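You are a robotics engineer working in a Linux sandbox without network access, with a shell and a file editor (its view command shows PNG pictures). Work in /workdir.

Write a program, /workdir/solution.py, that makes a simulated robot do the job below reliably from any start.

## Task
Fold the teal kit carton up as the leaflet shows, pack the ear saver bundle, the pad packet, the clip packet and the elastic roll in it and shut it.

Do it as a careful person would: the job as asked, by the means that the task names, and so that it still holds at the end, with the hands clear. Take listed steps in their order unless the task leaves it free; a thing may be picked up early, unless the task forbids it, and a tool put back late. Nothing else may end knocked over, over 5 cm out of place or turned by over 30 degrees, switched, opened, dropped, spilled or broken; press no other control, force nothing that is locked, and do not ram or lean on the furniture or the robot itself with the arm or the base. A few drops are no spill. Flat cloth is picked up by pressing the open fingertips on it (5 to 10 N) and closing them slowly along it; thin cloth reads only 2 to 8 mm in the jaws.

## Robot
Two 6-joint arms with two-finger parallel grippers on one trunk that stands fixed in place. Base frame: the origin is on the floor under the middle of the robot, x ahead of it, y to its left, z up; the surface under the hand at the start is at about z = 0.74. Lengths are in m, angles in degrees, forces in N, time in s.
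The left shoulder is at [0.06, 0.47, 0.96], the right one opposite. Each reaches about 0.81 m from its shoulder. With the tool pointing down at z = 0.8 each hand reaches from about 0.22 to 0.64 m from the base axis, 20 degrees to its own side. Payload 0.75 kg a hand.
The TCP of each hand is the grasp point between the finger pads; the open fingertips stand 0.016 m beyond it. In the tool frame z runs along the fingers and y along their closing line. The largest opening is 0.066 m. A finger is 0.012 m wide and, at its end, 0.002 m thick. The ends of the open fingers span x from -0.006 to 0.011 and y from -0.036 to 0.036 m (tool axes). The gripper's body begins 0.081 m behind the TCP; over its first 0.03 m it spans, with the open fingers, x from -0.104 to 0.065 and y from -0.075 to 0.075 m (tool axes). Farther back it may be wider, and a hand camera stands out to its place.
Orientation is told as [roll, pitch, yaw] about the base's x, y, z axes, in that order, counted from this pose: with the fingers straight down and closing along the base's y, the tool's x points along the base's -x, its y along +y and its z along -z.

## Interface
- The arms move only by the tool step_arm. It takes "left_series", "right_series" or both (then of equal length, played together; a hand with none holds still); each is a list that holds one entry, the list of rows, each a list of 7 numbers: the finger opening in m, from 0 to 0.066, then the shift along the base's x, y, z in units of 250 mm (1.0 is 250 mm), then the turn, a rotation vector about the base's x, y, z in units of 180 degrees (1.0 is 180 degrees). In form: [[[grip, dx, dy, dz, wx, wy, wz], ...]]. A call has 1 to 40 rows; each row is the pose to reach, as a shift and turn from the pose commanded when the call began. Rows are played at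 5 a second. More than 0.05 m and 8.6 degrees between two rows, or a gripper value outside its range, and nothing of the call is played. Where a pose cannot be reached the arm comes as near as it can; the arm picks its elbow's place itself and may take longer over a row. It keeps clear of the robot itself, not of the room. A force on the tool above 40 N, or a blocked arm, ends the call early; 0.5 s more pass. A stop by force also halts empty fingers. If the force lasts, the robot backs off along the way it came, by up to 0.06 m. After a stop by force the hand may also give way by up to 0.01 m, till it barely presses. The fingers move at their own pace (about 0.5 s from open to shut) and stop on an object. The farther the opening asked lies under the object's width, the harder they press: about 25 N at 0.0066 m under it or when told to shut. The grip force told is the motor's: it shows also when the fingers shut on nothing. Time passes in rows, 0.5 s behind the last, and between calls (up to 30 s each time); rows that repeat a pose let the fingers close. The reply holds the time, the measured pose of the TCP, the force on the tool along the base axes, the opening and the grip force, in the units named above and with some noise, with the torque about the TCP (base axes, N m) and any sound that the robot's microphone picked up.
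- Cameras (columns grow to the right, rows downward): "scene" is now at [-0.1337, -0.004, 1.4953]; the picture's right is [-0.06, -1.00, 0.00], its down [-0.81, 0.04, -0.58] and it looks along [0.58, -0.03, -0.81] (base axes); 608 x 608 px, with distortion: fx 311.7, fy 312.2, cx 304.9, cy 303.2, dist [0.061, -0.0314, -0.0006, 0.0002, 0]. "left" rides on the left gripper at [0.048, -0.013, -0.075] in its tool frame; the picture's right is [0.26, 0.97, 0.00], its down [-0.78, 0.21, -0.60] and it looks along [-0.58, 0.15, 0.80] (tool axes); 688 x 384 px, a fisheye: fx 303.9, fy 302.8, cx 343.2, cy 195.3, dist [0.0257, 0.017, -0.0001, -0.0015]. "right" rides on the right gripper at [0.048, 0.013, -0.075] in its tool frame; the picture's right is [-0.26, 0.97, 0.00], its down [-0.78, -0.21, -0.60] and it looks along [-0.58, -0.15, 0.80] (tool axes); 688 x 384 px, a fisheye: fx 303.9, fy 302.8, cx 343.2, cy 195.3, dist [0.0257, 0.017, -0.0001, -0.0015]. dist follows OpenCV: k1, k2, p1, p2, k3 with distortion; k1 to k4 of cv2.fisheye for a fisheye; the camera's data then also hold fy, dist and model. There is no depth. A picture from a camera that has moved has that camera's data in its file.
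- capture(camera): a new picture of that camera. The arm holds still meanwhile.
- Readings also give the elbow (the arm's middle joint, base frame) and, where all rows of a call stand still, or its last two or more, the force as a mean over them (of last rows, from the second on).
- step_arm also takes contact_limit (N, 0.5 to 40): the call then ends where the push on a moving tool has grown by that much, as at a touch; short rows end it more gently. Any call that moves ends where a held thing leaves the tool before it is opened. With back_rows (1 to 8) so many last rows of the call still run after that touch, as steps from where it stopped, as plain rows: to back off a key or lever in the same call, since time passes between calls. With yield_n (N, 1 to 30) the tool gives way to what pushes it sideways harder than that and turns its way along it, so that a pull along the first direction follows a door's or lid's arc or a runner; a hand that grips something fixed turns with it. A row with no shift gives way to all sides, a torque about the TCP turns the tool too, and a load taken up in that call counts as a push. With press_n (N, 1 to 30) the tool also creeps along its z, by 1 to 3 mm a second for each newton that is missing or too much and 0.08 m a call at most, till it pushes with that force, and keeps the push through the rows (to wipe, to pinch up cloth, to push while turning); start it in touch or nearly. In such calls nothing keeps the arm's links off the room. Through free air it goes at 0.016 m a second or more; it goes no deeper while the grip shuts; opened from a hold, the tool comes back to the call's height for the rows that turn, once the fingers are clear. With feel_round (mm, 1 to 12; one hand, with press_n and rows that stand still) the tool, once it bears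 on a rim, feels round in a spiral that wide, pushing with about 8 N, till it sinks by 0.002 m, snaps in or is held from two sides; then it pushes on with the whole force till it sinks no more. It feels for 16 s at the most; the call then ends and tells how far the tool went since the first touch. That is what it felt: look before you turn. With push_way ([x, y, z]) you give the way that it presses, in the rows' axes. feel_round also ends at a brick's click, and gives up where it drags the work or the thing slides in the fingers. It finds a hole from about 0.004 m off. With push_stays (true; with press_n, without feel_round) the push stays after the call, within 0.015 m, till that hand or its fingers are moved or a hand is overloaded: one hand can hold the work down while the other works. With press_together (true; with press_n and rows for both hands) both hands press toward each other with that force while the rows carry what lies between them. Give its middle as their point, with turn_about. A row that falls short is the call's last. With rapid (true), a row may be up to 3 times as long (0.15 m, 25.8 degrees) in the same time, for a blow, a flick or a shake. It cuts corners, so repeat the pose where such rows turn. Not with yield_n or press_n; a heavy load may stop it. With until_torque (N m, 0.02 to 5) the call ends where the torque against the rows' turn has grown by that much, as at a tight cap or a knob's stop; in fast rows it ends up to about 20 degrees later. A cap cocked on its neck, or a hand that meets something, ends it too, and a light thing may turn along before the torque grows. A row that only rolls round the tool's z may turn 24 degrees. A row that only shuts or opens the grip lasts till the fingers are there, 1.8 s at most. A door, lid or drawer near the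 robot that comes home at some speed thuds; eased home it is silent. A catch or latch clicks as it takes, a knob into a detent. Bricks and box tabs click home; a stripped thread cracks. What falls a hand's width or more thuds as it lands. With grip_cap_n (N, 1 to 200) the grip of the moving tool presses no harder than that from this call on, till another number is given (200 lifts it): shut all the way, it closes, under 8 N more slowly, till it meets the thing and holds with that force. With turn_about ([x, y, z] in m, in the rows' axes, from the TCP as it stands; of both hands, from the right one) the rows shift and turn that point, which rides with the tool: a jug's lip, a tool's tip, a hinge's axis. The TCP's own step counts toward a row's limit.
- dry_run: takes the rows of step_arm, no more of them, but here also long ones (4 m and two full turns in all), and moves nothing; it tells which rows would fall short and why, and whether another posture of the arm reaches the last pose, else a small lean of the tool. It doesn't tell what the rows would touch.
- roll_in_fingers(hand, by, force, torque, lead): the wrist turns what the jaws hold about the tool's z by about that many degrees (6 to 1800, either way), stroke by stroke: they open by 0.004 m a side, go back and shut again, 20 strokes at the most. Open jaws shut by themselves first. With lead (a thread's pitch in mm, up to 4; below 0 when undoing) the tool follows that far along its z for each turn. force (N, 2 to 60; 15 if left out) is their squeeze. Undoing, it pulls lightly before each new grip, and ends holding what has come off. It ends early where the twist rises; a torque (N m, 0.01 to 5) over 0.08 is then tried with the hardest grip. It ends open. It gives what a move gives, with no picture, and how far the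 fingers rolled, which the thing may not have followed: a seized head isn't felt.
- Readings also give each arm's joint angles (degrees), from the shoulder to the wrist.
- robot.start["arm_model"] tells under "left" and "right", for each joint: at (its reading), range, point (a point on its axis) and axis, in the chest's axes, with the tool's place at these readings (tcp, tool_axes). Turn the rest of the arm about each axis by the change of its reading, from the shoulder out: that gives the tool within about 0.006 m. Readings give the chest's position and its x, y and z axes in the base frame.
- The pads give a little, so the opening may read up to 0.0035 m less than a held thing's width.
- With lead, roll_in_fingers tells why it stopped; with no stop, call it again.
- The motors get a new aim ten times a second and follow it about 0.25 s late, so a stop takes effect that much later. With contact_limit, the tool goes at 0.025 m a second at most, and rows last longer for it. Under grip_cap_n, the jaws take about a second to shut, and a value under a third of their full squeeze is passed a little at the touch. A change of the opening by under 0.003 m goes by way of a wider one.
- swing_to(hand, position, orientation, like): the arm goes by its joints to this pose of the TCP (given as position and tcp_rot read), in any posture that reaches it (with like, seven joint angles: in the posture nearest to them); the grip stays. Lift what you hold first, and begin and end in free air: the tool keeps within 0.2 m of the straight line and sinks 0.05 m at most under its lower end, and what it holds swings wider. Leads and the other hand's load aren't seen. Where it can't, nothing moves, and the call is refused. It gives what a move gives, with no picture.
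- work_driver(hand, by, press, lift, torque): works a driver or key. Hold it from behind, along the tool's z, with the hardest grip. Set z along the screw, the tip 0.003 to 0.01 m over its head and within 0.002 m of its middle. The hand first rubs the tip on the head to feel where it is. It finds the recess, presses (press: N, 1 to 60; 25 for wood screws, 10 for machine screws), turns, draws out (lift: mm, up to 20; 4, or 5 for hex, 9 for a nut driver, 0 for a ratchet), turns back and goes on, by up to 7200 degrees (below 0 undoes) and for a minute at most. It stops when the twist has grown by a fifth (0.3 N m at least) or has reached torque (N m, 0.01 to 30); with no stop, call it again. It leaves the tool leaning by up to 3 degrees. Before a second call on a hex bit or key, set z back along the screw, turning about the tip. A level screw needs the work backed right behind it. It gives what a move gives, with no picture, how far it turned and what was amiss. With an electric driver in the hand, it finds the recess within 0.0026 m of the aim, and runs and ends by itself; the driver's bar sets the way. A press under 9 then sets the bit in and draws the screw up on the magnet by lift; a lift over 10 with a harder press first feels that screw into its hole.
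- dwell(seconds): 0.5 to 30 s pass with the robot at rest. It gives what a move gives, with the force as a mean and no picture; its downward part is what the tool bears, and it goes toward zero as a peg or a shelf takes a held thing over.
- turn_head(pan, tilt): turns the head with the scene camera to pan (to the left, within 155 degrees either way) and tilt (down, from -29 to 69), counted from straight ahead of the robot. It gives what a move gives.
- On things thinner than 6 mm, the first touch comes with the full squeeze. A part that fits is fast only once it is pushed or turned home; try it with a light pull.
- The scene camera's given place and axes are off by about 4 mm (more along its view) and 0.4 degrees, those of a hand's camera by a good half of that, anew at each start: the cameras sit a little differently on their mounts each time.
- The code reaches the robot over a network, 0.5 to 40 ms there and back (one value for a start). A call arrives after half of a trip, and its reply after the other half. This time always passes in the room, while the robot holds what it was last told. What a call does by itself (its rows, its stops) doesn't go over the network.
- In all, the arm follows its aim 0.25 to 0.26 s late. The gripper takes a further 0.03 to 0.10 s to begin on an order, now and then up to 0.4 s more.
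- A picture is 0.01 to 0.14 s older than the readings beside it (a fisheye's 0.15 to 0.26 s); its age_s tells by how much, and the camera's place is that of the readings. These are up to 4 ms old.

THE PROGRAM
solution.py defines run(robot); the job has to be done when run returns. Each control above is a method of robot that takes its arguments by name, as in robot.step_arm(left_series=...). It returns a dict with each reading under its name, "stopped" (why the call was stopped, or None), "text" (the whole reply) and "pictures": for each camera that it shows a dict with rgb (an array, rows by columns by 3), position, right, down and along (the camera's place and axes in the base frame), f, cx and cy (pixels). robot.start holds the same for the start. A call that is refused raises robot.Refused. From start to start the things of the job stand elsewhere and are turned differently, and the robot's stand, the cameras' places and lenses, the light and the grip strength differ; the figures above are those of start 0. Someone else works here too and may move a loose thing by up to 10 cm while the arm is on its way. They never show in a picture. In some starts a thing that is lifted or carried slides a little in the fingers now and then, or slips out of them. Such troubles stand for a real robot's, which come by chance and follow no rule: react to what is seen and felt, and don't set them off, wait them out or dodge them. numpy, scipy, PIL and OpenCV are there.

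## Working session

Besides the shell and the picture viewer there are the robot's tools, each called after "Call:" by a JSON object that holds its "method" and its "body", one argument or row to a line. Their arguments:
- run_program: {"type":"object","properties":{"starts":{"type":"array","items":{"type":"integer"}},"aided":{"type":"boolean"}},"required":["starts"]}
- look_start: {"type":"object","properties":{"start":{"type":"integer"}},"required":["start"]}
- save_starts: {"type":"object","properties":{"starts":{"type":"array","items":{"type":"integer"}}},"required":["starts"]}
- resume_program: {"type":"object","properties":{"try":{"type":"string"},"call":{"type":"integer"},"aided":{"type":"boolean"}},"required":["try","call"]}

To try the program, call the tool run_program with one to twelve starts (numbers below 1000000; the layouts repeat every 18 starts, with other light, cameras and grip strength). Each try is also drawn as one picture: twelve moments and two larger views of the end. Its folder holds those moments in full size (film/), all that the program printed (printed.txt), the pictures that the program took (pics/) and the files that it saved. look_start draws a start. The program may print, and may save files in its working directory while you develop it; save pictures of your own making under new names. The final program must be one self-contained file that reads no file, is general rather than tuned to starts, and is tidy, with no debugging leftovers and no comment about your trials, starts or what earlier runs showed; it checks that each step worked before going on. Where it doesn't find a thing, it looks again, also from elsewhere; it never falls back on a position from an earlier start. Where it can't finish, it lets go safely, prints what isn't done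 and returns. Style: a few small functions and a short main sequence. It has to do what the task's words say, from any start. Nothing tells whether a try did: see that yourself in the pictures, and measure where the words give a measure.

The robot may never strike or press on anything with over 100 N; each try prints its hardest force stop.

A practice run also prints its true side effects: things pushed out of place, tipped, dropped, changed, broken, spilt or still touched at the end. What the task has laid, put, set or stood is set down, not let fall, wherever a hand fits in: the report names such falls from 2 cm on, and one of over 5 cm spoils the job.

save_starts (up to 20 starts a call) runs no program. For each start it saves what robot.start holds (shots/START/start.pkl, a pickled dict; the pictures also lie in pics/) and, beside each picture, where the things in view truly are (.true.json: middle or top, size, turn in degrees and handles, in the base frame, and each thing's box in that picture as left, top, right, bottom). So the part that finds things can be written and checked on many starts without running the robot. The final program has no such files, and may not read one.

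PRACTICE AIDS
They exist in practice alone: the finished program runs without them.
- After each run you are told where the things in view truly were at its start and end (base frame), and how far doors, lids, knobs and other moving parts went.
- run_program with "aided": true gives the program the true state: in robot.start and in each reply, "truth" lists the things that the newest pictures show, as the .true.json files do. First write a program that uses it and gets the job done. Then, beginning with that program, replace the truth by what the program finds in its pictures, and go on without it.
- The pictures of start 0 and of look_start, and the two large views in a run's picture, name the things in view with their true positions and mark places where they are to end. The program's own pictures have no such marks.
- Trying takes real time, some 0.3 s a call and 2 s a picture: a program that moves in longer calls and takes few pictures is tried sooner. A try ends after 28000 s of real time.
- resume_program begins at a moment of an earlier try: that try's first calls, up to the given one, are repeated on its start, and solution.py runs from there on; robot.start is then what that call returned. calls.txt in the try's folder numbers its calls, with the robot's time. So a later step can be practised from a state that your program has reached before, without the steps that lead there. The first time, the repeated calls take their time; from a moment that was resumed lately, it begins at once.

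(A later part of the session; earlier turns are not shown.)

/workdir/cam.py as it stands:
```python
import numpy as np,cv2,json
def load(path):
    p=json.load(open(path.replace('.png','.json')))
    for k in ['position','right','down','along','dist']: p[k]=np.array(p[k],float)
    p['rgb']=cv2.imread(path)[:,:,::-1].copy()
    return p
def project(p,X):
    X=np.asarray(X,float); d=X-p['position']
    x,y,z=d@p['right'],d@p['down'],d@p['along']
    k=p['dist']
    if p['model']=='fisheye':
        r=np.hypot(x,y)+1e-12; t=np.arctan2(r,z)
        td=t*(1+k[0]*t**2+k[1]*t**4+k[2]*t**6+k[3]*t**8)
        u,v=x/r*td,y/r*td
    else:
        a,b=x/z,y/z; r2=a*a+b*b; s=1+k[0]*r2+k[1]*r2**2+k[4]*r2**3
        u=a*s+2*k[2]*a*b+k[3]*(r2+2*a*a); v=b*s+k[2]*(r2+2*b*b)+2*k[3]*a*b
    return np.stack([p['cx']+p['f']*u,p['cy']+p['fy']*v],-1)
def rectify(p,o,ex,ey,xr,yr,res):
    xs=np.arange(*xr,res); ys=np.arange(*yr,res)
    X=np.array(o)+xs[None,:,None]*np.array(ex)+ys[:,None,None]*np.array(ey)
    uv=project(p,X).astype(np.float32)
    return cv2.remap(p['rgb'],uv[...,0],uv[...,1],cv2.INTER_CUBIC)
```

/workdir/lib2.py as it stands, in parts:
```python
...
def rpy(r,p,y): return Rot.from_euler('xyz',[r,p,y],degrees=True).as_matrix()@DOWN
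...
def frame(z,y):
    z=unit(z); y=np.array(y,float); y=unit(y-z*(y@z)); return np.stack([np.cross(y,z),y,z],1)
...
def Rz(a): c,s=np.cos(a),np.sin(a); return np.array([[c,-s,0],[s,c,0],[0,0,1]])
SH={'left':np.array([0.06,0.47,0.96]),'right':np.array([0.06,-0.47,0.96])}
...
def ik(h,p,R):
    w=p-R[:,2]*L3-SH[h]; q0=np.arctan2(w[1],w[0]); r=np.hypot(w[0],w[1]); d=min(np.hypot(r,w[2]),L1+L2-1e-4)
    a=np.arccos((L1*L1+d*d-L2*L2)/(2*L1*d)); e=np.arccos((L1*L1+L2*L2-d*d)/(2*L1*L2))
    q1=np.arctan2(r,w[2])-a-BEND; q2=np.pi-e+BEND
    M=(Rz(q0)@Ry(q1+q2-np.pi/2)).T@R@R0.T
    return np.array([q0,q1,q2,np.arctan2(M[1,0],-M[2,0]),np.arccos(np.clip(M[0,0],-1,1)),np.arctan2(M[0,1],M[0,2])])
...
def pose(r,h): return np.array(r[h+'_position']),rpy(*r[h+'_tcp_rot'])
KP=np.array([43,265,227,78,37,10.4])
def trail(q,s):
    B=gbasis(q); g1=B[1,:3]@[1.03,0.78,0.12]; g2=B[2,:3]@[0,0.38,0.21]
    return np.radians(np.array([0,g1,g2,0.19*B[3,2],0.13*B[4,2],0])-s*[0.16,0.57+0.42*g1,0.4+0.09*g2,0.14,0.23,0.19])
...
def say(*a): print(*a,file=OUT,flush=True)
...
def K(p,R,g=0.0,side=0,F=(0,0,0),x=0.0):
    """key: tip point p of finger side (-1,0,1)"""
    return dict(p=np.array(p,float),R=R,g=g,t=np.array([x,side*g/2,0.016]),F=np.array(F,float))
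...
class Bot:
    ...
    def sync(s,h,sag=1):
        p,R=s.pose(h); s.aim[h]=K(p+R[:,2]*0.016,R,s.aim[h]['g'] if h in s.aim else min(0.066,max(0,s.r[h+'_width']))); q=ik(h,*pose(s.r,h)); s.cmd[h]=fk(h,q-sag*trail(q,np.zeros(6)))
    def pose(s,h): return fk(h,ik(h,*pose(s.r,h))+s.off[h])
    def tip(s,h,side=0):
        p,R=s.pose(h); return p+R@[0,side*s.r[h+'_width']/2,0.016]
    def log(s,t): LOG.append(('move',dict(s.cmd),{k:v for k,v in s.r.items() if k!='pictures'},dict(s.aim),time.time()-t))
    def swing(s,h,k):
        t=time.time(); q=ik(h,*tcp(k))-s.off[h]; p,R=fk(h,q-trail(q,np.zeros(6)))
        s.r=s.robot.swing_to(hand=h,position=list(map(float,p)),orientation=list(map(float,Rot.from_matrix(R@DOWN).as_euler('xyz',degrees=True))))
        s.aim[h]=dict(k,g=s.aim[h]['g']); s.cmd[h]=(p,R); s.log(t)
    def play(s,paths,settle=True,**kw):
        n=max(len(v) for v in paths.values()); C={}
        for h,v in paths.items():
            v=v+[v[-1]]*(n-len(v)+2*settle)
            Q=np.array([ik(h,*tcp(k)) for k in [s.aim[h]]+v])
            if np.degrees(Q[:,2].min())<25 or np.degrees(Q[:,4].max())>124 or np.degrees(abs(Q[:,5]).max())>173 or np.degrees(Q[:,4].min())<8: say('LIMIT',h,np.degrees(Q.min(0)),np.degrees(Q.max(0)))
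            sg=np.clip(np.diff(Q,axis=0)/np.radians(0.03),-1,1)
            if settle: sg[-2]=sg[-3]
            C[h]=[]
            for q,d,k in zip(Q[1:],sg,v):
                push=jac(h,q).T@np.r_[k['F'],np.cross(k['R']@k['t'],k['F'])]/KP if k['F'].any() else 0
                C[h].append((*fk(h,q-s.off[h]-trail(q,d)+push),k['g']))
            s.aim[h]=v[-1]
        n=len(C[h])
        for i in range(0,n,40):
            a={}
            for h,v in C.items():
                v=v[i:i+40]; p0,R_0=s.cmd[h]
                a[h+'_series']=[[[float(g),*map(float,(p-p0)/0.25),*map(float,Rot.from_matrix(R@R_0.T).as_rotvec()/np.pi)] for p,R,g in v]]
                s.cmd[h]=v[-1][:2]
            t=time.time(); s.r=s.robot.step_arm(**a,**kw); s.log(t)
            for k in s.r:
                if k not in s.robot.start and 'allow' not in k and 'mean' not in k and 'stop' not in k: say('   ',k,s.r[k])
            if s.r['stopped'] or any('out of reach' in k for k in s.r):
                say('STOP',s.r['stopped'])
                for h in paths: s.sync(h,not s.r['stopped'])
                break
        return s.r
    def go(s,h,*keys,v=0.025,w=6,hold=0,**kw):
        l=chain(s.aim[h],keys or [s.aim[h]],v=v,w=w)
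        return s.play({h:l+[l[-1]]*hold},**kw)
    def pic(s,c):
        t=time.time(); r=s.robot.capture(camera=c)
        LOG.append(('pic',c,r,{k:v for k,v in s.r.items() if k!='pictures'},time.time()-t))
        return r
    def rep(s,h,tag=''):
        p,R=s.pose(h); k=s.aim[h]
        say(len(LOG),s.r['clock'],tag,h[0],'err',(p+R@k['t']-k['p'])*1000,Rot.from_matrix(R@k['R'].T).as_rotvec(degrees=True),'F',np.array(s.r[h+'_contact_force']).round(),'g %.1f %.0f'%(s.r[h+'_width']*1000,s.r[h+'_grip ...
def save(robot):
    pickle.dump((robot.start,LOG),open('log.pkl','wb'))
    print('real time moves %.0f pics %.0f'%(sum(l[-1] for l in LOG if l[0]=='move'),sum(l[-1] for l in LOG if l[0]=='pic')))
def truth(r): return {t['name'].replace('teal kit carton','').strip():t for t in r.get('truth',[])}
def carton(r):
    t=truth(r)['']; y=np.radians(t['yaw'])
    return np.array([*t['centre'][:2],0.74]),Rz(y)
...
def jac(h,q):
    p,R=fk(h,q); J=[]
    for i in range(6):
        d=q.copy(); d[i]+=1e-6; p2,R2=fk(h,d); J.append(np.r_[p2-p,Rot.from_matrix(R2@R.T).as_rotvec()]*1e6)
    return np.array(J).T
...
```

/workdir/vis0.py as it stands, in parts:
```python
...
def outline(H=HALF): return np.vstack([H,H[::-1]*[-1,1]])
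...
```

```bash
cd /workdir && cat > t.py <<'E'
from lib2 import *
import glob
np.set_printoptions(suppress=True,linewidth=200,precision=2)
for f,rng in (('runs/014_start7',range(2,13)),('runs/012_start7',range(3,18))):
    st,L=pickle.load(open(f+'/log.pkl','rb'))
    for i in rng:
        l=L[i]
        if l[0]!='move': continue
        for h in (SH if '014' in f else ['right']):
            r=l[2]; q=ik(h,*pose(r,h)); qc=ik(h,*l[1][h]); d=qc-q+trail(q,np.zeros(6))
            tau=-jac(h,q).T@np.r_[r[h+'_contact_force'],r[h+'_moment']]
            print(i+1,h[0],np.degrees(d),tau,np.round(tau/d))
E
python t.py; python - <<'E'
import pickle
st,L=pickle.load(open('/workdir/runs/014_start7/log.pkl','rb'))
print(L[5][2]['text'][:2500])
E
```

```text
4 l [-0.1   0.17 -0.23 -0.03  0.1   0.15] [ 0.01 -0.57 -0.15 -0.1   0.05 -0.05] [  -5. -197.   37.  220.   29.  -21.]
4 r [ 0.1  -0.22 -0.    0.02 -0.28  0.16] [ 0.34 -3.54 -4.55  0.35 -2.46 -0.  ] [    194.     917. 4055940.    1258.     495.      -1.]
5 l [-0.03  1.09  0.41 -0.1   0.01  0.28] [ 0.04  6.27  6.56 -0.03  2.93  0.04] [  -71.   329.   924.    15. 22711.     9.]
5 r [0.04 1.19 0.19 0.15 0.44 0.08] [ 0.97  7.42  8.42  0.11  4.16 -0.02] [1482.  358. 2512.   42.  539.  -12.]
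6 l [ 1.86  0.26 -0.09  1.46 -1.49 -0.53] [ 0.59  4.49  5.77 -0.08  3.22 -0.09] [   18.   975. -3725.    -3.  -124.    10.]
6 r [ 1.99  0.33  0.71  1.2   0.28 -0.04] [-0.17 -1.67 -3.42  0.28 -2.11  0.05] [  -5. -293. -275.   13. -436.  -70.]
7 l [ 3.61  0.21 -0.36  1.92 -1.32  0.66] [ 9.86 -3.74 -4.01  3.18 -2.21 -0.05] [  156. -1011.   639.    95.    96.    -4.]
7 r [4.24 2.32 0.66 2.48 1.22 0.14] [11.43 -0.22 -0.72  4.01 -0.01 -0.  ] [154.  -6. -62.  93.  -0.  -2.]
8 l [ 5.69  0.16 -0.7   2.69 -2.01  0.26] [14.41 -6.68 -9.17  4.58 -5.92 -0.04] [  145. -2450.   753.    98.   169.    -9.]
8 r [6.74 2.43 1.21 3.19 1.03 0.11] [16.88  3.28  4.98  5.84  3.18  0.  ] [143.  77. 235. 105. 177.   1.]
9 l [ 5.67 -0.64 -0.4   3.02 -1.67  0.34] [ 0.78  0.35  0.55  0.14  0.47 -0.  ] [  8. -31. -78.   3. -16.  -1.]
9 r [6.8  2.09 1.32 3.33 0.99 0.1 ] [ 0.06  0.09 -0.09  0.06 -0.25  0.01] [  0.   2.  -4.   1. -14.   4.]
10 l [ 5.63  0.01 -0.91  2.78 -1.31  0.34] [ 13.95  -7.88 -10.46   5.22  -6.05   0.23] [   142. -53002.    656.    108.    264.     39.]
10 r [ 6.98  1.75  1.1   3.86  1.17 -0.1 ] [16.83 -0.21  0.56  6.52  1.19  0.17] [138.  -7.  29.  97.  58. -96.]
11 l [ 5.53 -0.3  -1.01  2.69 -1.45  0.14] [-0.56 -1.23 -0.81 -0.14 -0.28  0.02] [ -6. 232.  46.  -3.  11.   7.]
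11 r [7.13 1.23 1.16 3.72 1.26 0.  ] [ 0.32 -0.84 -0.04  0.09  0.47  0.01] [  3. -39.  -2.   1.  21. 267.]
12 l [ 5.52 -0.4  -0.44  2.9  -1.55  0.27] [-0.05  1.72  2.52 -0.02  1.43  0.07] [  -1. -249. -331.   -0.  -53.   14.]
12 r [ 6.75  0.91  1.48  3.63  1.31 -0.06] [ 0.04  1.89  5.04 -0.31  3.46 -0.03] [  0. 118. 195.  -5. 152.  27.]
13 l [ 5.42 -0.9   0.77  2.98 -2.31  0.49] [ 0.15 -0.77 -0.74  0.11 -0.41  0.01] [  2.  49. -55.   2.  10.   1.]
13 r [ 6.83  0.26  2.9   3.53  0.2  -0.14] [-0.46 -0.86  0.03 -0.11  0.3   0.04] [  -4. -190.    1.   -2.   85.  -16.]
4 r [ 0.09  0.06  0.08 -0.08 -0.16  0.31] [-0.01  0.13  1.29  0.13  0.71  0.02] [ -10.  123.  897.  -86. -252.    4.]
5 r [ 0.08  0.02 -0.13 -0.19 -0.1   0.35] [-0.11 -1.36 -2.19 -0.01 -0.74  0.04] [  -80. -4371.   945.     2.   420.     7.]
6 r [ 0.09  1.79  0.78 -0.05 -0.13  0.34] [ 0.34  6.84  4.15 -0.01  0.49  0.16] [ 207.  218.  307.    7. -217.   27.]
7 r [-0.41  2.93  0.29 -0.06 -0.18 -0.1 ] [-1.    7.22  0.11 -0.13 -1.97  0.  ] [139. 141.  22. 121. 614.  -1.]
8 r [-0.26  1.24 -0.1  -0.74 -0.89 -0.49] [ 0.19  4.98  1.88 -1.08 -1.16 -0.16] [  -43.   230. -1124.    84.    74.    19.]
10 r [-0.04 -0.09  0.13  0.19  0.   -0.3 ] [-0.13 -0.02  1.09 -0.41  0.93 -0.03] [  193.    10.   500.  -126. 17137.     6.]
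11 r [ 0.03  0.1  -0.1  -0.    0.2   0.07] [ 0.55 -0.35  0.82  0.18  0.87  0.  ] [ 1113.  -200.  -458. -2070.   248.     0.]
12 r [-0.12  0.08 -0.05 -0.1  -0.09  0.1 ] [-0.35 -0.42 -0.6  -0.1  -0.36  0.02] [ 163. -292.  723.   57.  227.   14.]
13 r [-0.14  0.12 -0.13 -0.06  0.17 -0.03] [-0.5  -0.37  0.27 -0.24  0.4   0.  ] [ 213. -173. -119.  234.  136.   -8.]
14 r [ 0.    2.99  0.39 -0.16 -0.04 -0.1 ] [ 0.29  8.64  2.99 -0.26 -1.11  0.04] [4425.  165.  438.   94. 1465.  -23.]
15 r [ 0.37  1.6   1.35 -0.01 -0.54  0.17] [ 1.16  9.9   9.67 -0.03  3.2   0.15] [ 179.  354.  410.  101. -339.   49.]
16 r [ 0.57  1.86  0.4   0.51 -0.82  0.66] [ 1.1   5.92  2.01  1.   -1.71  0.07] [112. 182. 288. 111. 120.   6.]
18 r [-0.05  0.01 -0.28 -0.18  0.01 -0.01] [ 0.66 -1.65 -1.8  -0.53 -0.34  0.03] [ -764. -9091.   375.   165. -1437.  -214.]
clock: 10.8
left_position: [0.2809, -0.0696, 0.7587]
left_tcp_rot: [7.0, -0.1, -113.4]
left_contact_force: [5.9, -16.8, 2.2]
left_moment: [0.34, 0.15, -0.06]
left_width: 0.066
left_grip_force: 0.0
left_joint angles: [69.5, 58.4, 0.0, 53.1, -5.6, 63.7, -41.7]
left_elbow: [0.161, 0.202, 1.0671]
right_position: [0.5004, -0.1613, 0.7613]
right_tcp_rot: [8.2, -0.2, 65.8]
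right_contact_force: [-10.2, -6.8, 0.8]
right_moment: [0.07, -0.35, 0.02]
right_width: 0.066
right_grip_force: 0.1
right_joint angles: [32.5, 54.8, 0.0, 59.8, 7.4, 69.9, -36.2]
right_elbow: [0.2958, -0.3198, 1.084]
left joints allow a turn about the tool's z of: [130.0, -210.0]
right joints allow a turn about the tool's z of: [210.0, -140.0]
chest position: [-0.0002, -0.0002, 0.96]
chest axes: [[1.0, 0.0, 0.0], [0.0, 1.0, 0.0], [0.0, 0.0, 1.0]]
head pan, tilt: [-5.6, 61.5]
stops so far: 1, the hardest at 40 N
stopped in row 5 (left hand): the force on the tool passed its limit at 40 N (the readings are from after the stop); the commanded pose is now the measured one
```

```bash
cd /workdir && cat > lay.py <<'E'
import json,numpy as np,cv2
from vis0 import outline
def things(i):
    T={}
    for c in ('scene','left','right'):
        for t in json.load(open(f'shots/{i}/pics/000_{c}.true.json'))['things']:
            if 'size' in t and 'centre' in t: T[(t['name'],tuple(t['centre']))]=t
    return list(T.values())
if __name__=='__main__':
  ims=[]
  for i in range(18):
    im=np.full((240,420,3),255,np.uint8); px=lambda P:np.int32(np.c_[(0.6-P[:,1])*300,(0.9-P[:,0])*300])
    for y in np.arange(-0.8,0.61,0.1): cv2.polylines(im,[px(np.array([[0.1,y],[0.9,y]]))],0,(225,225,225) if abs(y)>0.01 else (170,170,170))
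    for x in np.arange(0.2,0.9,0.1): cv2.polylines(im,[px(np.array([[x,-0.8],[x,0.6]]))],0,(225,225,225))
    for t in things(i):
        a=np.radians(t['yaw']); R=np.array([[np.cos(a),-np.sin(a)],[np.sin(a),np.cos(a)]])
        P=outline() if t['name']=='teal kit carton' else np.array([[1,1],[-1,1],[-1,-1],[1,-1]])*t['size'][:2]/2
        col={'teal kit carton':(150,150,0),'ear saver bundle':(150,0,150),'pad packet':(0,200,230),'clip packet':(0,160,0),'elastic roll':(0,0,0),'leaflet':(0,0,255)}.get(t['name'],(140,140,140))
        cv2.polylines(im,[px(P@R.T+t['centre'][:2])],1,col,1)
    cv2.putText(im,str(i),(5,15),0,0.5,(0,0,255)); ims.append(im)
  cv2.imwrite('pics/a.png',np.vstack([np.hstack(ims[i:i+3]) for i in range(0,18,3)]))
E
python lay.py
```

```text
(no output)
```

View /workdir/pics/a.png

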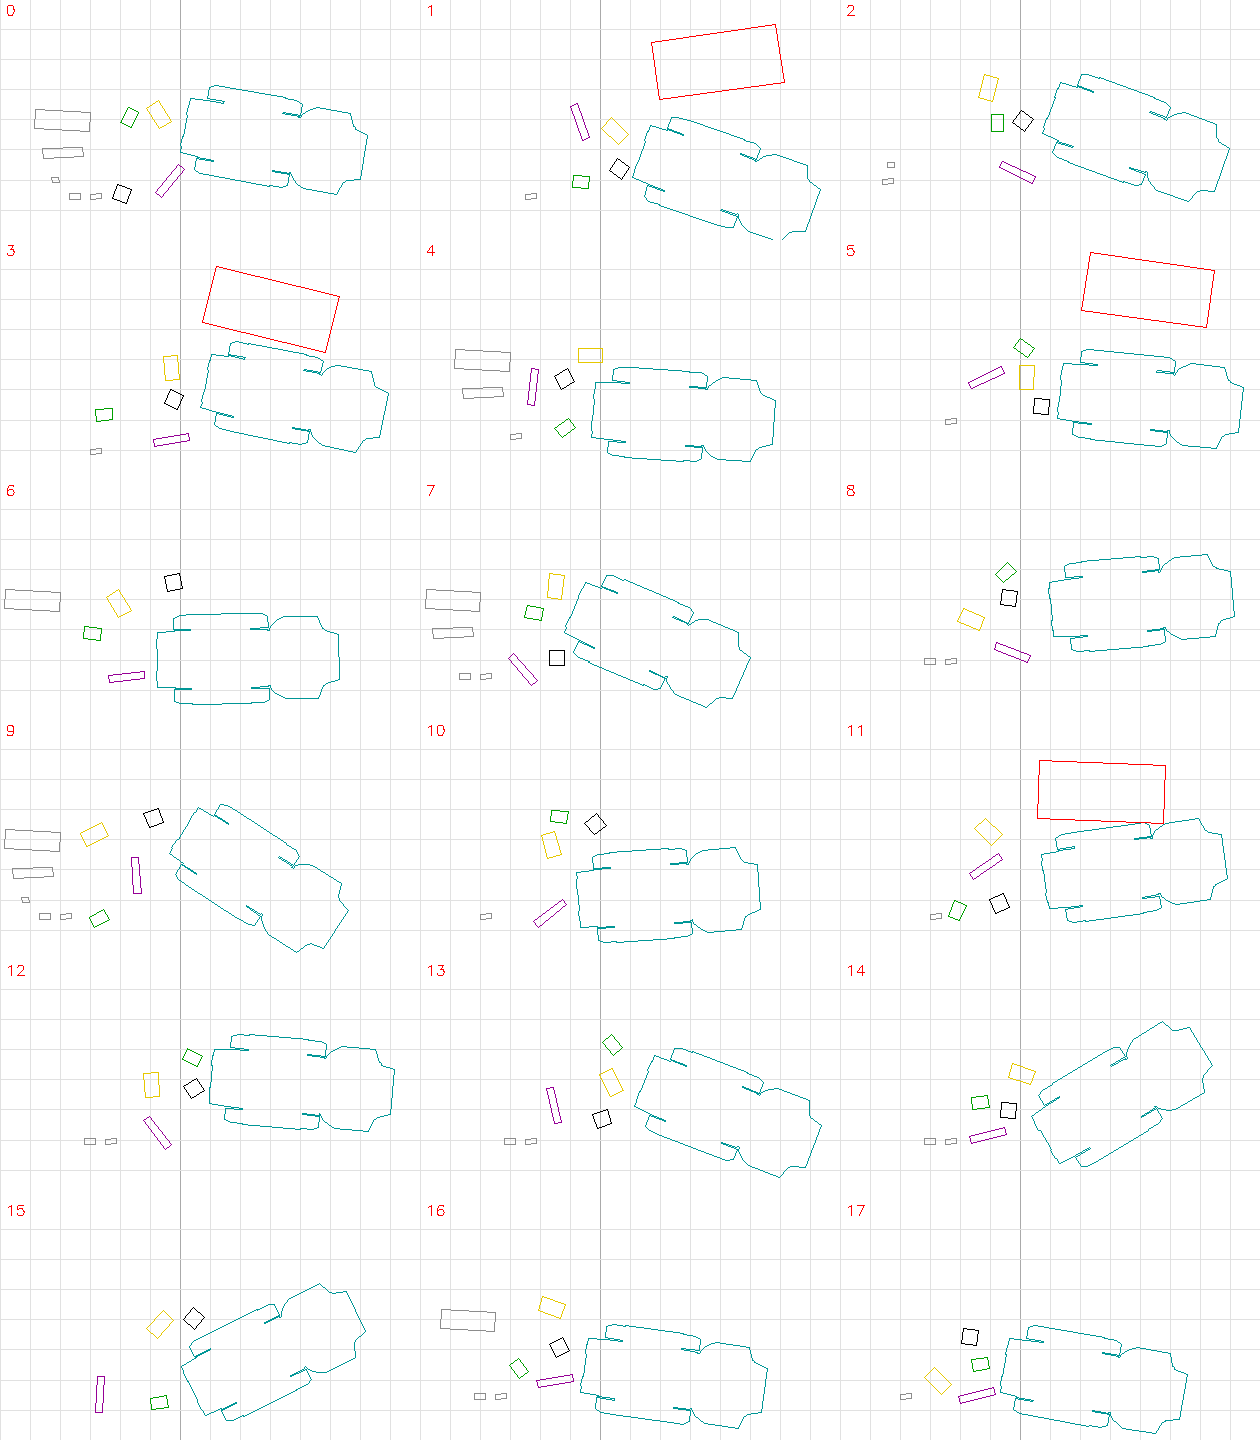

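```bash
cd /workdir && python - <<'E'
s=open('lib2.py').read()
s=s.replace("KP=np.array([43,265,227,78,37,10.4])","KP=np.array([145,265,227,100,100,10.4])")
s=s.replace("""                for h in paths: s.sync(h,not s.r['stopped'])""","""                import re
                row=int(re.search(r'row (\\d+)',s.r['stopped'] or [s.r[k] for k in s.r if 'out of reach' in k][0]).group(1))
                for h in paths:
                    s.sync(h,not s.r['stopped'])
                    if h+' hand' not in (s.r['stopped'] or ''.join(s.r)): s.cmd[h]=C[h][i+row-1][:2]""")
open('lib2.py','w').write(s)
E
cat > e8.py <<'E'
OFF={'left':[0.84,-0.27,0.21,-1.79,1.38,1.02],'right':[1.4,0.0,0.1,-2.74,-0.84,0.5]}
def run(robot):
    try: main(robot)
    finally: save(robot)
def drag(b,h,o1,C1,at=(0,0.06,0.003)):
    o,C=carton(b.r)
    k=lambda o,C,dz,F=0:K(o+C@at+UP*dz,frame(-UP,C[:,0]),0.066,0,-UP*F)
    b.go(h,k(o,C,0.06),k(o,C,0.005)); b.go(h,k(o,C,0),k(o,C,0,10),v=0.003); b.rep(h,'press')
    b.go(h,k(o1,C1,0,10),v=0.012,w=3); b.rep(h,'dragged')
    b.go(h,k(o1,C1,0),k(o1,C1,0.03)); b.rep(h,'up')
def fork(b,h,H,n,L,th0,roll,sx,P=16):
    flat=th0<20; d=0.010 if flat else 0.005
    def key(phi,dz=0,F=0,g=0.066,gc=None,d=d):
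        c,s=np.cos(np.radians(phi)),np.sin(np.radians(phi))
        k=K(H-n*d+UP*(dz+max(0,-s*g-0.003)),frame(n*s-UP*c,(n*c+UP*s)*sx),g,-sx,-UP*F)
        if gc is not None: k['g']=gc
        return k
    w=L*np.cos(np.radians(th0)); g0=min(0.066,abs(w)+0.02); p0=-3 if th0<4 else 0
    b.go(h,key(p0,0.07,g=g0),key(p0,0.005,g=g0)); b.rep(h,'above')
    if flat:
        b.go(h,key(p0,0,P),v=0.002); b.rep(h,'press')
        b.go(h,key(p0,0,P,w+d,0.0),grip_cap_n=11,hold=2); b.rep(h,'squeeze')
        g=b.r[h+'_width']; d=g-w
        b.go(h,key(6,0,P,g,0.0,d),w=3); b.rep(h,'roll 6')
        b.go(h,key(10,0,P,g,0.0,d),w=2,grip_cap_n=25); b.rep(h,'roll 10')
    else:
        b.go(h,key(0,0.001,0,g0),key(0,0.001,0,max(w,0)+0.003,0.0,0.0015),grip_cap_n=6,hold=3); b.rep(h,'squeeze')
        b.go(h,key(0,0,10,b.r[h+'_width'],0.0,0.0015),grip_cap_n=25,hold=1); b.rep(h,'hard')
    g=b.r[h+'_width']; d=(H-b.tip(h,-sx))@n
    b.go(h,key(roll,0,10,g,0.0,d),w=5); b.rep(h,'roll %d'%roll); g=b.r[h+'_width']
    b.go(h,key(roll-15,0,4,g,0.0,d),w=5); b.rep(h,'back')
    g1=min(0.066,g+0.016)
    b.go(h,key(roll-15,0.002,0,g,0.0,d),key(roll-15,0.003,0,g1,g1,d+0.004),hold=2); b.rep(h,'open')
    k=b.aim[h]; b.go(h,dict(k,p=k['p']-k['R'][:,2]*0.065),key(0,0.08,g=g1)); b.rep(h,'up')
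def main(robot):
    b=Bot(robot,OFF); h='right'
    b.swing('right',K([0.33,-0.3,0.9],rpy(0,0,60)))
    b.pic('scene')
    drag(b,h,np.array([0.385,-0.25,0.74]),Rz(np.pi))
    b.go(h,K([0.38,-0.3,1.0],rpy(0,0,90))); b.pic('right')
    for sx,nm in ((1,'right side'),(-1,'left side')):
        for i in range(4):
            o,C=carton(b.r); th=truth(b.r)[nm]['now']
            if th>87: break
            fork(b,h,o+C@[0.0965*sx,0.02,0.003],C[:,0]*sx,0.0533,th,min(52,112-th),sx)
    b.pic('scene')
E
cat lib2.py e8.py > solution.py
```

```text
(no output)
```

Call:
{"method": "run_program", "body": {
  "starts": [7],
  "aided": true
}}

```text
start 7: the program ran to its end; ended at 157 s after 81 calls; force stops 1, the hardest at 40 N; side effects: none; picture: runs/015_start7/film.png
truly, at the start (base frame, m): teal kit carton middle [0.392, -0.112, 0.741], turned 157.0 degrees; ear saver bundle middle [0.268, 0.258, 0.75], turned 41.0 degrees; teal kit carton inside top [0.392, -0.113, 0.743], turned 157.0 degrees; pad packet middle [0.545, 0.148, 0.751], turned -6.0 degrees; clip packet middle [0.456, 0.219, 0.751], turned -101.0 degrees; elastic roll middle [0.308, 0.144, 0.75], turned 180.0 degrees; teal kit carton right side middle [0.279, -0.064, 0.741], turned to 0.0 degrees (shut 90.0, open 0.0); teal kit carton right front ear middle [0.329, 0.054, 0.741], turned to -0.0 degrees (shut 90.0, open 0.0); shield visor middle [0.499, 0.49, 0.82], turned -93.0 degrees; wide pad middle [0.245, 0.38, 0.749], turned -85.0 degrees; teal kit carton front wall middle [0.442, 0.006, 0.741], turned to -0.0 degrees (shut 90.0, open 0.0); chin guard middle [0.391, 0.49, 0.747], turned -88.0 degrees; teal kit carton right back ear middle [0.229, -0.182, 0.741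], turned to 0.0 degrees (shut 90.0, open 0.0); teal kit carton wall top middle [0.454, 0.034, 0.741], turned to -0.0 degrees (shut 90.0, open 0.0); wide pad middle [0.245, 0.45, 0.749], turned -88.0 degrees; teal kit carton inner wall middle [0.465, 0.061, 0.741], turned to 0.0 degrees (shut 90.0, open 0.0)
truly, at the end (base frame, m): teal kit carton middle [0.384, -0.201, 0.741], turned 164.0 degrees; ear saver bundle middle [0.268, 0.258, 0.75], turned 41.0 degrees; teal kit carton inside top [0.383, -0.203, 0.743], turned 164.0 degrees; pad packet middle [0.545, 0.148, 0.751], turned -6.0 degrees; clip packet middle [0.456, 0.219, 0.751], turned -101.0 degrees; elastic roll middle [0.308, 0.144, 0.75], turned 180.0 degrees; teal kit carton left side middle [0.502, -0.236, 0.741], turned to -0.0 degrees (shut 90.0, open 0.0); teal kit carton left back ear middle [0.466, -0.358, 0.742], turned to 0.2 degrees (shut 90.0, open 0.0); teal kit carton back wall middle [0.348, -0.324, 0.742], turned to 0.0 degrees (shut 90.0, open 0.0); teal kit carton left front ear middle [0.538, -0.113, 0.742], turned to 0.2 degrees (shut 90.0, open 0.0); teal kit carton front wall middle [0.42, -0.078, 0.742], turned to 0.0 degrees (shut 90.0, open 0.0); teal kit carton wall top middle [0.428, -0.049, 0.742], turned to 0.0 degrees (shut 90.0, open 0.0); teal kit carton right side middle [0.266, -0.166, 0.742], turned to 0.1 degrees (shut 90.0, open 0.0); leaflet middle [0.719, -0.234, 0.873], turned -105.0 degrees; teal kit carton inner wall middle [0.437, -0.021, 0.742], turned to -0.0 degrees (shut 90.0, open 0.0); teal kit carton left lid wing middle [0.421, -0.477, 0.742], turned to 0.1 degrees (shut 90.0, open 0.0)
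truly, parts that move: teal kit carton right side turns from 90 (shut) to 0 (open) degrees: 0 at the start, 0 to 9.7 on the way, 0.1 at the end; teal kit carton right front ear turns from 90 (shut) to 0 (open) degrees: -0 at the start, -0 to 0.5 on the way, 0.4 at the end; teal kit carton front wall turns from 90 (shut) to 0 (open) degrees: -0 at the start, -0 to 0.2 on the way, 0 at the end; teal kit carton right back ear turns from 90 (shut) to 0 (open) degrees: 0 at the start, 0 to 0.4 on the way, 0.4 at the end; teal kit carton wall top turns from 90 (shut) to 0 (open) degrees: -0 at the start, -0 to -0 on the way, 0 at the end; teal kit carton inner wall turns from 90 (shut) to 0 (open) degrees: 0 at the start, 0 to 0 on the way, -0 at the end; teal kit carton lid turns from 90 (shut) to 0 (open) degrees: 0 at the start, -0.1 to 0 on the way, -0 at the end; teal kit carton back wall turns from 90 (shut) to 0 (open) degrees: -0 at the start, -0 to 0.2 on the way, 0 at the end
real time moves 206 pics 6
```

```bash
cd /workdir && cat $(ls -d runs/*|tail -1)/out.txt
```

```text
4 6.9 press r err [ 0.2 -0.7  0.4] [-0.  0.  0.] F [-1. -2.  7.] g 66.0 0  C=[0.392, -0.111, 0.741] 157.0 t0
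5 10.3 dragged r err [-2.   2.6 -0. ] [ 0.2  0.2 -0.4] F [5. 6. 8.] g 66.0 0  C=[0.397, -0.214, 0.741] 163.0 t0
6 12.2 up r err [-1.2 -0.  -0.2] [-0.1  0.1  0.1] F [-1. -1. -0.] g 66.0 0  C=[0.397, -0.214, 0.742] 163.0 t0
9 18.7 above r err [-0.3 -1.4  0.5] [-0.2 -0.  -0. ] F [-1. -3.  0.] g 65.8 0  C=[0.397, -0.214, 0.742] 163.0 t0
10 20.4 press r err [-1.1 -2.6  0.4] [-0.4  0.2  0. ] F [ 1. -2. 16.] g 65.5 0  C=[0.397, -0.214, 0.742] 163.0 t0
11 22.1 squeeze r err [-4.3 -1.2  0.2] [-0.4  0.4  0.2] F [-3.  1. 15.] g 57.6 8  C=[0.395, -0.213, 0.741] 163.0 t0
12 23.8 roll 6 r err [-1.6 -2.1  0.3] [-0.2  0.1  0.3] F [-4. -3. 13.] g 57.1 9 rs=9.7 C=[0.395, -0.213, 0.741] 163.0 t0
13 25.4 roll 10 r err [-1.5 -3.9 -3.2] [-0.4  0.4  0. ] F [2. 2. 4.] g 2.2 0  C=[0.383, -0.209, 0.741] 164.0 t0
14 28.1 roll 52 r err [0.1 0.1 2.4] [-0.3 -0.4 -0.2] F [-2. -2. 16.] g 0.0 22  C=[0.384, -0.208, 0.741] 164.0 t0
15 29.7 back r err [-0.2  0.7  1.4] [ 0.3 -0.  -0.3] F [-2. -2.  5.] g 0.0 23  C=[0.385, -0.208, 0.741] 164.0 t0
16 31.4 open r err [ 0.3  0.8 -0.7] [ 0.   0.2 -0.1] F [ 7.  5. -4.] g 15.8 0  C=[0.39, -0.209, 0.741] 164.0 t0
17 34.3 up r err [1.8 1.  0.1] [ 0.2 -0.1 -0. ] F [ 7.  6. -0.] g 16.1 0  C=[0.389, -0.209, 0.741] 164.0 t0
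18 36.3 above r err [ 0.2 -0.7  0.4] [-0.2 -0.1  0. ] F [ 2.  2. -3.] g 65.8 0  C=[0.389, -0.209, 0.741] 164.0 t0
19 38.0 press r err [-0.8 -1.6  0.4] [-0.2  0.2  0. ] F [ 2.  3. 15.] g 65.5 0  C=[0.389, -0.209, 0.741] 164.0 t0
20 39.8 squeeze r err [-3.9 -0.6  0.2] [-0.3  0.3  0.2] F [-2.  0. 14.] g 56.2 8  C=[0.388, -0.208, 0.741] 164.0 t0
21 41.5 roll 6 r err [-0.7 -1.6  0.4] [-0.1 -0.   0.2] F [ 0. -0. 15.] g 55.7 9 rs=9.3 C=[0.388, -0.208, 0.741] 164.0 t0
22 42.8 roll 10 r err [-1.9 -3.4 -3.2] [-0.6  0.4  0. ] F [2. 2. 3.] g 9.1 0  C=[0.375, -0.205, 0.742] 165.0 t0
23 45.6 roll 52 r err [-0.5 -1.  -0.4] [-0.3 -0.4 -0.1] F [-12.  -6.  10.] g 0.5 0  C=[0.377, -0.203, 0.741] 165.0 t0
24 47.3 back r err [-1.6 -0.1  1.5] [ 0.1  0.3 -0. ] F [2. 1. 6.] g 0.0 0  C=[0.378, -0.203, 0.741] 165.0 t0
25 49.0 open r err [-0.2 -0.2 -1.1] [-0.   0.1 -0.2] F [ 0. -0. -1.] g 15.6 0  C=[0.383, -0.203, 0.741] 165.0 t0
26 52.0 up r err [ 0.8  1.2 -0.3] [ 0.2  0.  -0.1] F [ 5.  4. -3.] g 16.1 0  C=[0.383, -0.204, 0.741] 165.0 t0
27 53.9 above r err [ 0.5 -0.6 -0.4] [-0.   0.2  0. ] F [-2. -2. -1.] g 65.8 0  C=[0.383, -0.204, 0.741] 165.0 t0
28 55.7 press r err [-0.2 -1.3  0.5] [-0.2  0.2  0. ] F [ 4.  3. 15.] g 65.3 0  C=[0.383, -0.204, 0.741] 165.0 t0
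29 57.2 squeeze r err [-3.3 -0.6  0.1] [-0.2  0.4  0. ] F [ 1.  6. 16.] g 58.1 8  C=[0.381, -0.203, 0.741] 165.0 t0
30 59.0 roll 6 r err [-1.  -1.3  0.4] [ 0.  -0.1  0.1] F [-0.  2. 14.] g 57.4 9 rs=9.4 C=[0.381, -0.203, 0.741] 165.0 t0
31 60.5 roll 10 r err [-1.5 -4.1 -3.8] [-0.6  0.5 -0.1] F [4. 4. 5.] g 3.6 1  C=[0.367, -0.199, 0.741] 166.0 t0
32 63.2 roll 52 r err [-0.4 -0.3  1.7] [-0.4 -0.5  0. ] F [-6. -4. 12.] g 0.0 20  C=[0.368, -0.198, 0.741] 166.0 t0
33 64.8 back r err [-0.7  0.7  1.3] [ 0.1  0.1 -0.1] F [3. 2. 6.] g 0.0 19  C=[0.369, -0.198, 0.741] 166.0 t0
34 66.5 open r err [-0.5  0.1 -0.6] [-0.2  0.1 -0.4] F [-1. -1. -2.] g 16.1 0  C=[0.374, -0.199, 0.741] 166.0 t0
35 69.5 up r err [ 1.2 -0.1  0.2] [ 0.1 -0.  -0.2] F [-0. -0. -2.] g 16.1 0  C=[0.374, -0.199, 0.741] 166.0 t0
36 71.4 above r err [1.  0.5 2.4] [-0.1 -0.2 -0.2] F [ 0. -3.  2.] g 66.0 0  C=[0.374, -0.199, 0.741] 166.0 t0
    right hand out of reach, approached as far as the arm can row 1 (row 1: the arm would meet the robot's body; short by 0.004 m and 0.0 degrees)
STOP None
37 72.1 press r err [0. 0. 0.] [0. 0. 0.] F [1. 1. 7.] g 66.0 0  C=[0.374, -0.199, 0.741] 166.0 t0
    right hand out of reach, approached as far as the arm can row 1 (row 1: the arm would meet the robot's body; short by 0.01 m and 1.0 degrees)
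STOP None
38 72.9 squeeze r err [0. 0. 0.] [0. 0. 0.] F [3. 1. 6.] g 57.1 0  C=[0.374, -0.199, 0.741] 166.0 t0
39 74.8 roll 6 r err [ 3.8 -1.8 -0.8] [-0.  -0.6  0.6] F [ 5. -1. 18.] g 30.7 2  C=[0.37, -0.198, 0.741] 166.0 t0
40 76.4 roll 10 r err [ 2.  -4.  -4.4] [-0.3 -0.1  0.4] F [11.  6. 15.] g 0.5 2  C=[0.355, -0.195, 0.741] 167.0 t0
STOP stopped in row 11 (right hand): the force on the tool passed its limit at 40 N (the readings are from after the stop); the commanded pose is now the measured one
41 79.2 roll 52 r err [0. 0. 0.] [0. 0. 0.] F [-1. -0.  4.] g 0.2 0  C=[0.355, -0.195, 0.741] 167.0 t0
42 80.7 back r err [3.7 1.4 3. ] [ 0.4 -1.   0.3] F [ 6.  4. -3.] g 0.2 0  C=[0.356, -0.195, 0.742] 167.0 t0
43 82.5 open r err [3.7 2.4 3.5] [ 0.5 -0.9  0.2] F [ 5.  4. -4.] g 16.3 0  C=[0.358, -0.195, 0.741] 167.0 t0
44 85.4 up r err [4.1 3.  5.5] [ 0.5 -1.   0.5] F [ 1.  2. -3.] g 16.3 0  C=[0.358, -0.195, 0.741] 167.0 t0
45 88.5 above r err [2.6 3.7 6.1] [ 0.5 -0.9  0.8] F [-4. -1. -1.] g 66.0 0  C=[0.358, -0.195, 0.741] 167.0 t0
46 90.3 press r err [-0.2  1.6 -0.1] [ 0.1 -0.3  0.8] F [10.  7.  6.] g 65.8 0  C=[0.358, -0.195, 0.741] 167.0 t0
47 91.8 squeeze r err [0.8 1.3 0.1] [ 0.1 -0.5  0.8] F [5. 3. 7.] g 61.9 9  C=[0.359, -0.195, 0.741] 167.0 t0
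48 93.5 roll 6 r err [-3.6  0.7 -0.5] [-0.2  0.2  0.8] F [-3.  0.  7.] g 45.1 0 ls=0.7 C=[0.359, -0.196, 0.741] 166.0 t0
49 95.1 roll 10 r err [-5.1 -1.3 -4.6] [-0.7  0.5  0.9] F [-2. -1.  0.] g 0.0 13  C=[0.369, -0.197, 0.741] 166.0 t0
50 97.8 roll 52 r err [2.5 1.4 4.8] [-0.1 -0.1  0.9] F [2. 1. 8.] g 0.0 13  C=[0.37, -0.197, 0.741] 166.0 t0
51 99.4 back r err [1.1 1.4 1.2] [-0.6 -0.1  1. ] F [-0. -0.  0.] g 0.0 13  C=[0.369, -0.197, 0.741] 166.0 t0
52 101.1 open r err [1.9 1.8 2.5] [-0.6 -0.6  1.1] F [ 1.  2. -4.] g 16.1 0  C=[0.366, -0.196, 0.741] 166.0 t0
53 104.0 up r err [3.  1.8 5.5] [ 0.4 -0.9  0.8] F [-6. -3. -3.] g 16.1 0  C=[0.366, -0.196, 0.741] 166.0 t0
54 106.0 above r err [1.8 2.  4.9] [ 0.2 -0.6  0.9] F [-10.  -5.  -2.] g 66.0 0  C=[0.366, -0.196, 0.741] 166.0 t0
55 107.7 press r err [ 0.8  0.7 -0.2] [ 0.  -0.3  1. ] F [-2.  1.  6.] g 66.0 0  C=[0.366, -0.196, 0.741] 166.0 t0
56 109.3 squeeze r err [1.1 0.3 0.1] [ 0.  -0.4  0.8] F [-0.  0.  4.] g 59.3 6  C=[0.366, -0.196, 0.741] 166.0 t0
57 111.0 roll 6 r err [-2.1 -0.1 -0.4] [-0.3  0.   0.7] F [2. 1. 5.] g 42.0 0  C=[0.365, -0.197, 0.741] 165.0 t0
58 112.6 roll 10 r err [-5.  -1.4 -4.6] [-0.6  0.5  0.8] F [-1. -1.  2.] g 0.0 3  C=[0.374, -0.198, 0.741] 165.0 t0
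59 115.3 roll 52 r err [1.6 0.3 4.3] [-0.6  0.2  1.1] F [ 1. -3. 11.] g 0.0 3  C=[0.375, -0.198, 0.741] 165.0 t0
60 117.0 back r err [1.6 1.8 1.3] [-0.4 -0.3  0.9] F [ 3.  3. -2.] g 0.0 3  C=[0.375, -0.198, 0.741] 165.0 t0
61 118.8 open r err [1.8 1.6 1.8] [-0.5 -0.3  0.9] F [-2.  0. -3.] g 16.1 0  C=[0.372, -0.197, 0.741] 165.0 t0
62 121.7 up r err [3.1 2.4 6.2] [ 0.2 -0.9  0.8] F [-7. -4. -2.] g 16.1 0  C=[0.372, -0.197, 0.741] 165.0 t0
63 123.7 above r err [2.7 3.2 5.6] [ 0.4 -0.9  0.8] F [ 1.  1. -0.] g 65.8 0  C=[0.372, -0.197, 0.741] 165.0 t0
64 125.4 press r err [ 0.8  1.4 -0.3] [ 0.1 -0.5  0.8] F [5. 3. 4.] g 65.8 0  C=[0.372, -0.197, 0.741] 165.0 t0
65 126.9 squeeze r err [0.9 1.2 0. ] [ 0.2 -0.5  0.9] F [4. 2. 6.] g 61.2 8  C=[0.372, -0.197, 0.741] 165.0 t0
66 128.7 roll 6 r err [-3.   0.4 -0.6] [-0.2  0.2  1. ] F [-2.  0.  6.] g 43.7 0 ls=0.9 C=[0.372, -0.198, 0.741] 165.0 t0
67 130.2 roll 10 r err [-4.6 -0.3 -4.4] [-0.4  0.5  0.8] F [4. 4. 2.] g 0.0 13  C=[0.382, -0.199, 0.742] 164.0 t0
68 132.9 roll 52 r err [1.7 0.7 4.6] [-0.6  0.2  1. ] F [-2. -6. 10.] g 0.0 12  C=[0.382, -0.2, 0.741] 164.0 t0
69 134.5 back r err [1.7 2.2 1.3] [-0.3 -0.3  0.8] F [ 6.  7. -5.] g 0.0 12  C=[0.382, -0.2, 0.741] 164.0 t0
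70 136.2 open r err [2.8 3.3 4. ] [-0.3 -0.8  1.2] F [ 4.  5. -3.] g 16.1 0  C=[0.379, -0.199, 0.741] 164.0 t0
71 139.2 up r err [3.7 2.3 6.1] [ 0.3 -0.8  0.8] F [-1. -1. -1.] g 16.1 0  C=[0.379, -0.199, 0.741] 164.0 t0
72 141.1 above r err [3.1 2.1 5.8] [ 0.3 -1.   1. ] F [-11.  -6.  -1.] g 66.0 0  C=[0.379, -0.199, 0.741] 164.0 t0
73 142.9 press r err [ 1.1  0.8 -0.4] [ 0.1 -0.5  0.9] F [11.  6.  7.] g 65.8 0  C=[0.379, -0.199, 0.741] 164.0 t0
74 144.5 squeeze r err [1.8 0.1 0.3] [ 0.1 -0.7  0.7] F [7. 2. 6.] g 55.9 6 ls=0.7 C=[0.378, -0.2, 0.741] 164.0 t0
75 146.2 roll 6 r err [-3.1  0.9 -0.2] [-0.1  0.3  0.7] F [-0.  0.  3.] g 37.9 0  C=[0.379, -0.2, 0.741] 164.0 t0
76 147.6 roll 10 r err [-4.2 -1.1 -3.9] [-0.6  0.7  0.8] F [-1. -1.  2.] g 0.0 15  C=[0.387, -0.202, 0.741] 164.0 t0
77 150.3 roll 52 r err [1.9 0.8 4.5] [-0.6  0.1  1. ] F [-3. -5. 12.] g 0.0 15  C=[0.387, -0.202, 0.741] 163.0 t0
78 152.1 back r err [0.4 1.1 1.1] [-0.7 -0.1  1.1] F [-0.  1. -0.] g 0.0 15  C=[0.387, -0.202, 0.741] 163.0 t0
79 153.8 open r err [1.5 1.8 2. ] [-0.6 -0.4  0.9] F [ 1.  1. -3.] g 16.1 0  C=[0.384, -0.201, 0.741] 164.0 t0
80 156.7 up r err [3.4 3.2 6.5] [ 0.2 -0.9  0.9] F [-8. -4. -2.] g 16.1 0  C=[0.384, -0.201, 0.741] 164.0 t0
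```

```bash
cd /workdir && cat > e9.py <<'E'
OFF={'left':[0.84,-0.27,0.21,-1.79,1.38,1.02],'right':[1.4,0.0,0.1,-2.74,-0.84,0.5]}
def run(robot):
    try: main(robot)
    finally: save(robot)
def keyf(H,n,sx):
    def key(phi,d,dz=0,F=0,g=0.066,gc=None,I=0):
        c,s=np.cos(np.radians(phi)),np.sin(np.radians(phi))
        k=K(H-n*d+UP*dz,frame(n*s-UP*c,(n*c+UP*s)*sx),g,-sx,-UP*F-n*I)
        if gc is not None: k['g']=gc
        return k
    return key
def main(robot):
    b=Bot(robot,OFF); h='right'
    b.swing('right',K([0.38,-0.25,0.95],rpy(0,0,67)))
    b.pic('right')
    o,C=carton(b.r); sx=-1; n=C[:,0]*sx; H=o+C@[0.0965*sx,0.118,0.003]; key=keyf(H,n,sx)
    b.go(h,key(-1.5,0.006,0.04),key(-1.5,0.006,0.005)); b.rep(h,'above')
    b.go(h,key(-1.5,0.006,0,12),v=0.002); b.rep(h,'press')
    for g in (0.062,0.058,0.054,0.05,0.046,0.04):
        b.go(h,key(-1.5 if g>0.052 else 0,max(-0.0041,0.006-(0.066-g)*0.6),0 if g>0.052 else -0.003,12,max(g,0.046),g)); b.rep(h,'close %g'%g)
    b.pic(h); g=b.r[h+'_width']
    def rig(a,F=3):
        c,s=np.cos(np.radians(a)),np.sin(np.radians(a))
        return key(a,-(0.0041*c+0.0015*s),0.0041*s-0.0015*c-0.0015,F,g,0.036)
    for a in (10,20,30,45):
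        b.go(h,rig(a),w=4); b.rep(h,'roll %d'%a); say(b.r[h+'_moment'])
        if b.r[h+'_width']<0.04: break
    b.pic(h)
    b.go(h,rig(max(0,a-15)),w=4); b.rep(h,'back')
    b.go(h,key(max(0,a-15),0.004,0.003,0,0.06)); b.rep(h,'open')
    b.go(h,key(max(0,a-15),0.02,0.06,0,0.06),key(0,0.02,0.08)); b.rep(h,'up')
    b.go(h,K([0.3,-0.14,0.88],rpy(0,0,67),0.066)); b.pic(h)
    o,C=carton(b.r); sx=1; n=C[:,0]*sx; H=o+C@[0.0965*sx,0.0,0.003]; key=keyf(H,n,sx)
    b.go(h,key(-2.5,0.01,0.04),key(-2.5,0.01,0.005)); b.rep(h,'above')
    b.go(h,key(-2.5,0.01,0,20),v=0.002); b.rep(h,'press')
    b.go(h,key(-2.5,0.0125,0,20,I=6),v=0.002); b.rep(h,'push 6')
    b.go(h,key(-2.5,0.0125,0,20,I=10,gc=0.045),v=0.002,grip_cap_n=14,hold=2); b.rep(h,'squeeze')
    g=b.r[h+'_width']
    for a in (8,16,24,32,45):
        b.go(h,key(a,0.0125,0,20,g,0.045,10),w=4); b.rep(h,'roll %d'%a); say(b.r[h+'_moment'])
        if b.r[h+'_width']<0.048: break
    b.pic(h)
    b.go(h,key(max(0,a-15),0.0125,0,5,g,0.045,0),w=4); b.rep(h,'back')
    b.go(h,key(max(0,a-15),0.0125,0.003,0)); b.rep(h,'open')
    b.go(h,key(max(0,a-15),0.02,0.06,0),key(0,0.02,0.08)); b.rep(h,'up')
E
cat lib2.py e9.py > solution.py
```

```text
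(no output)
```

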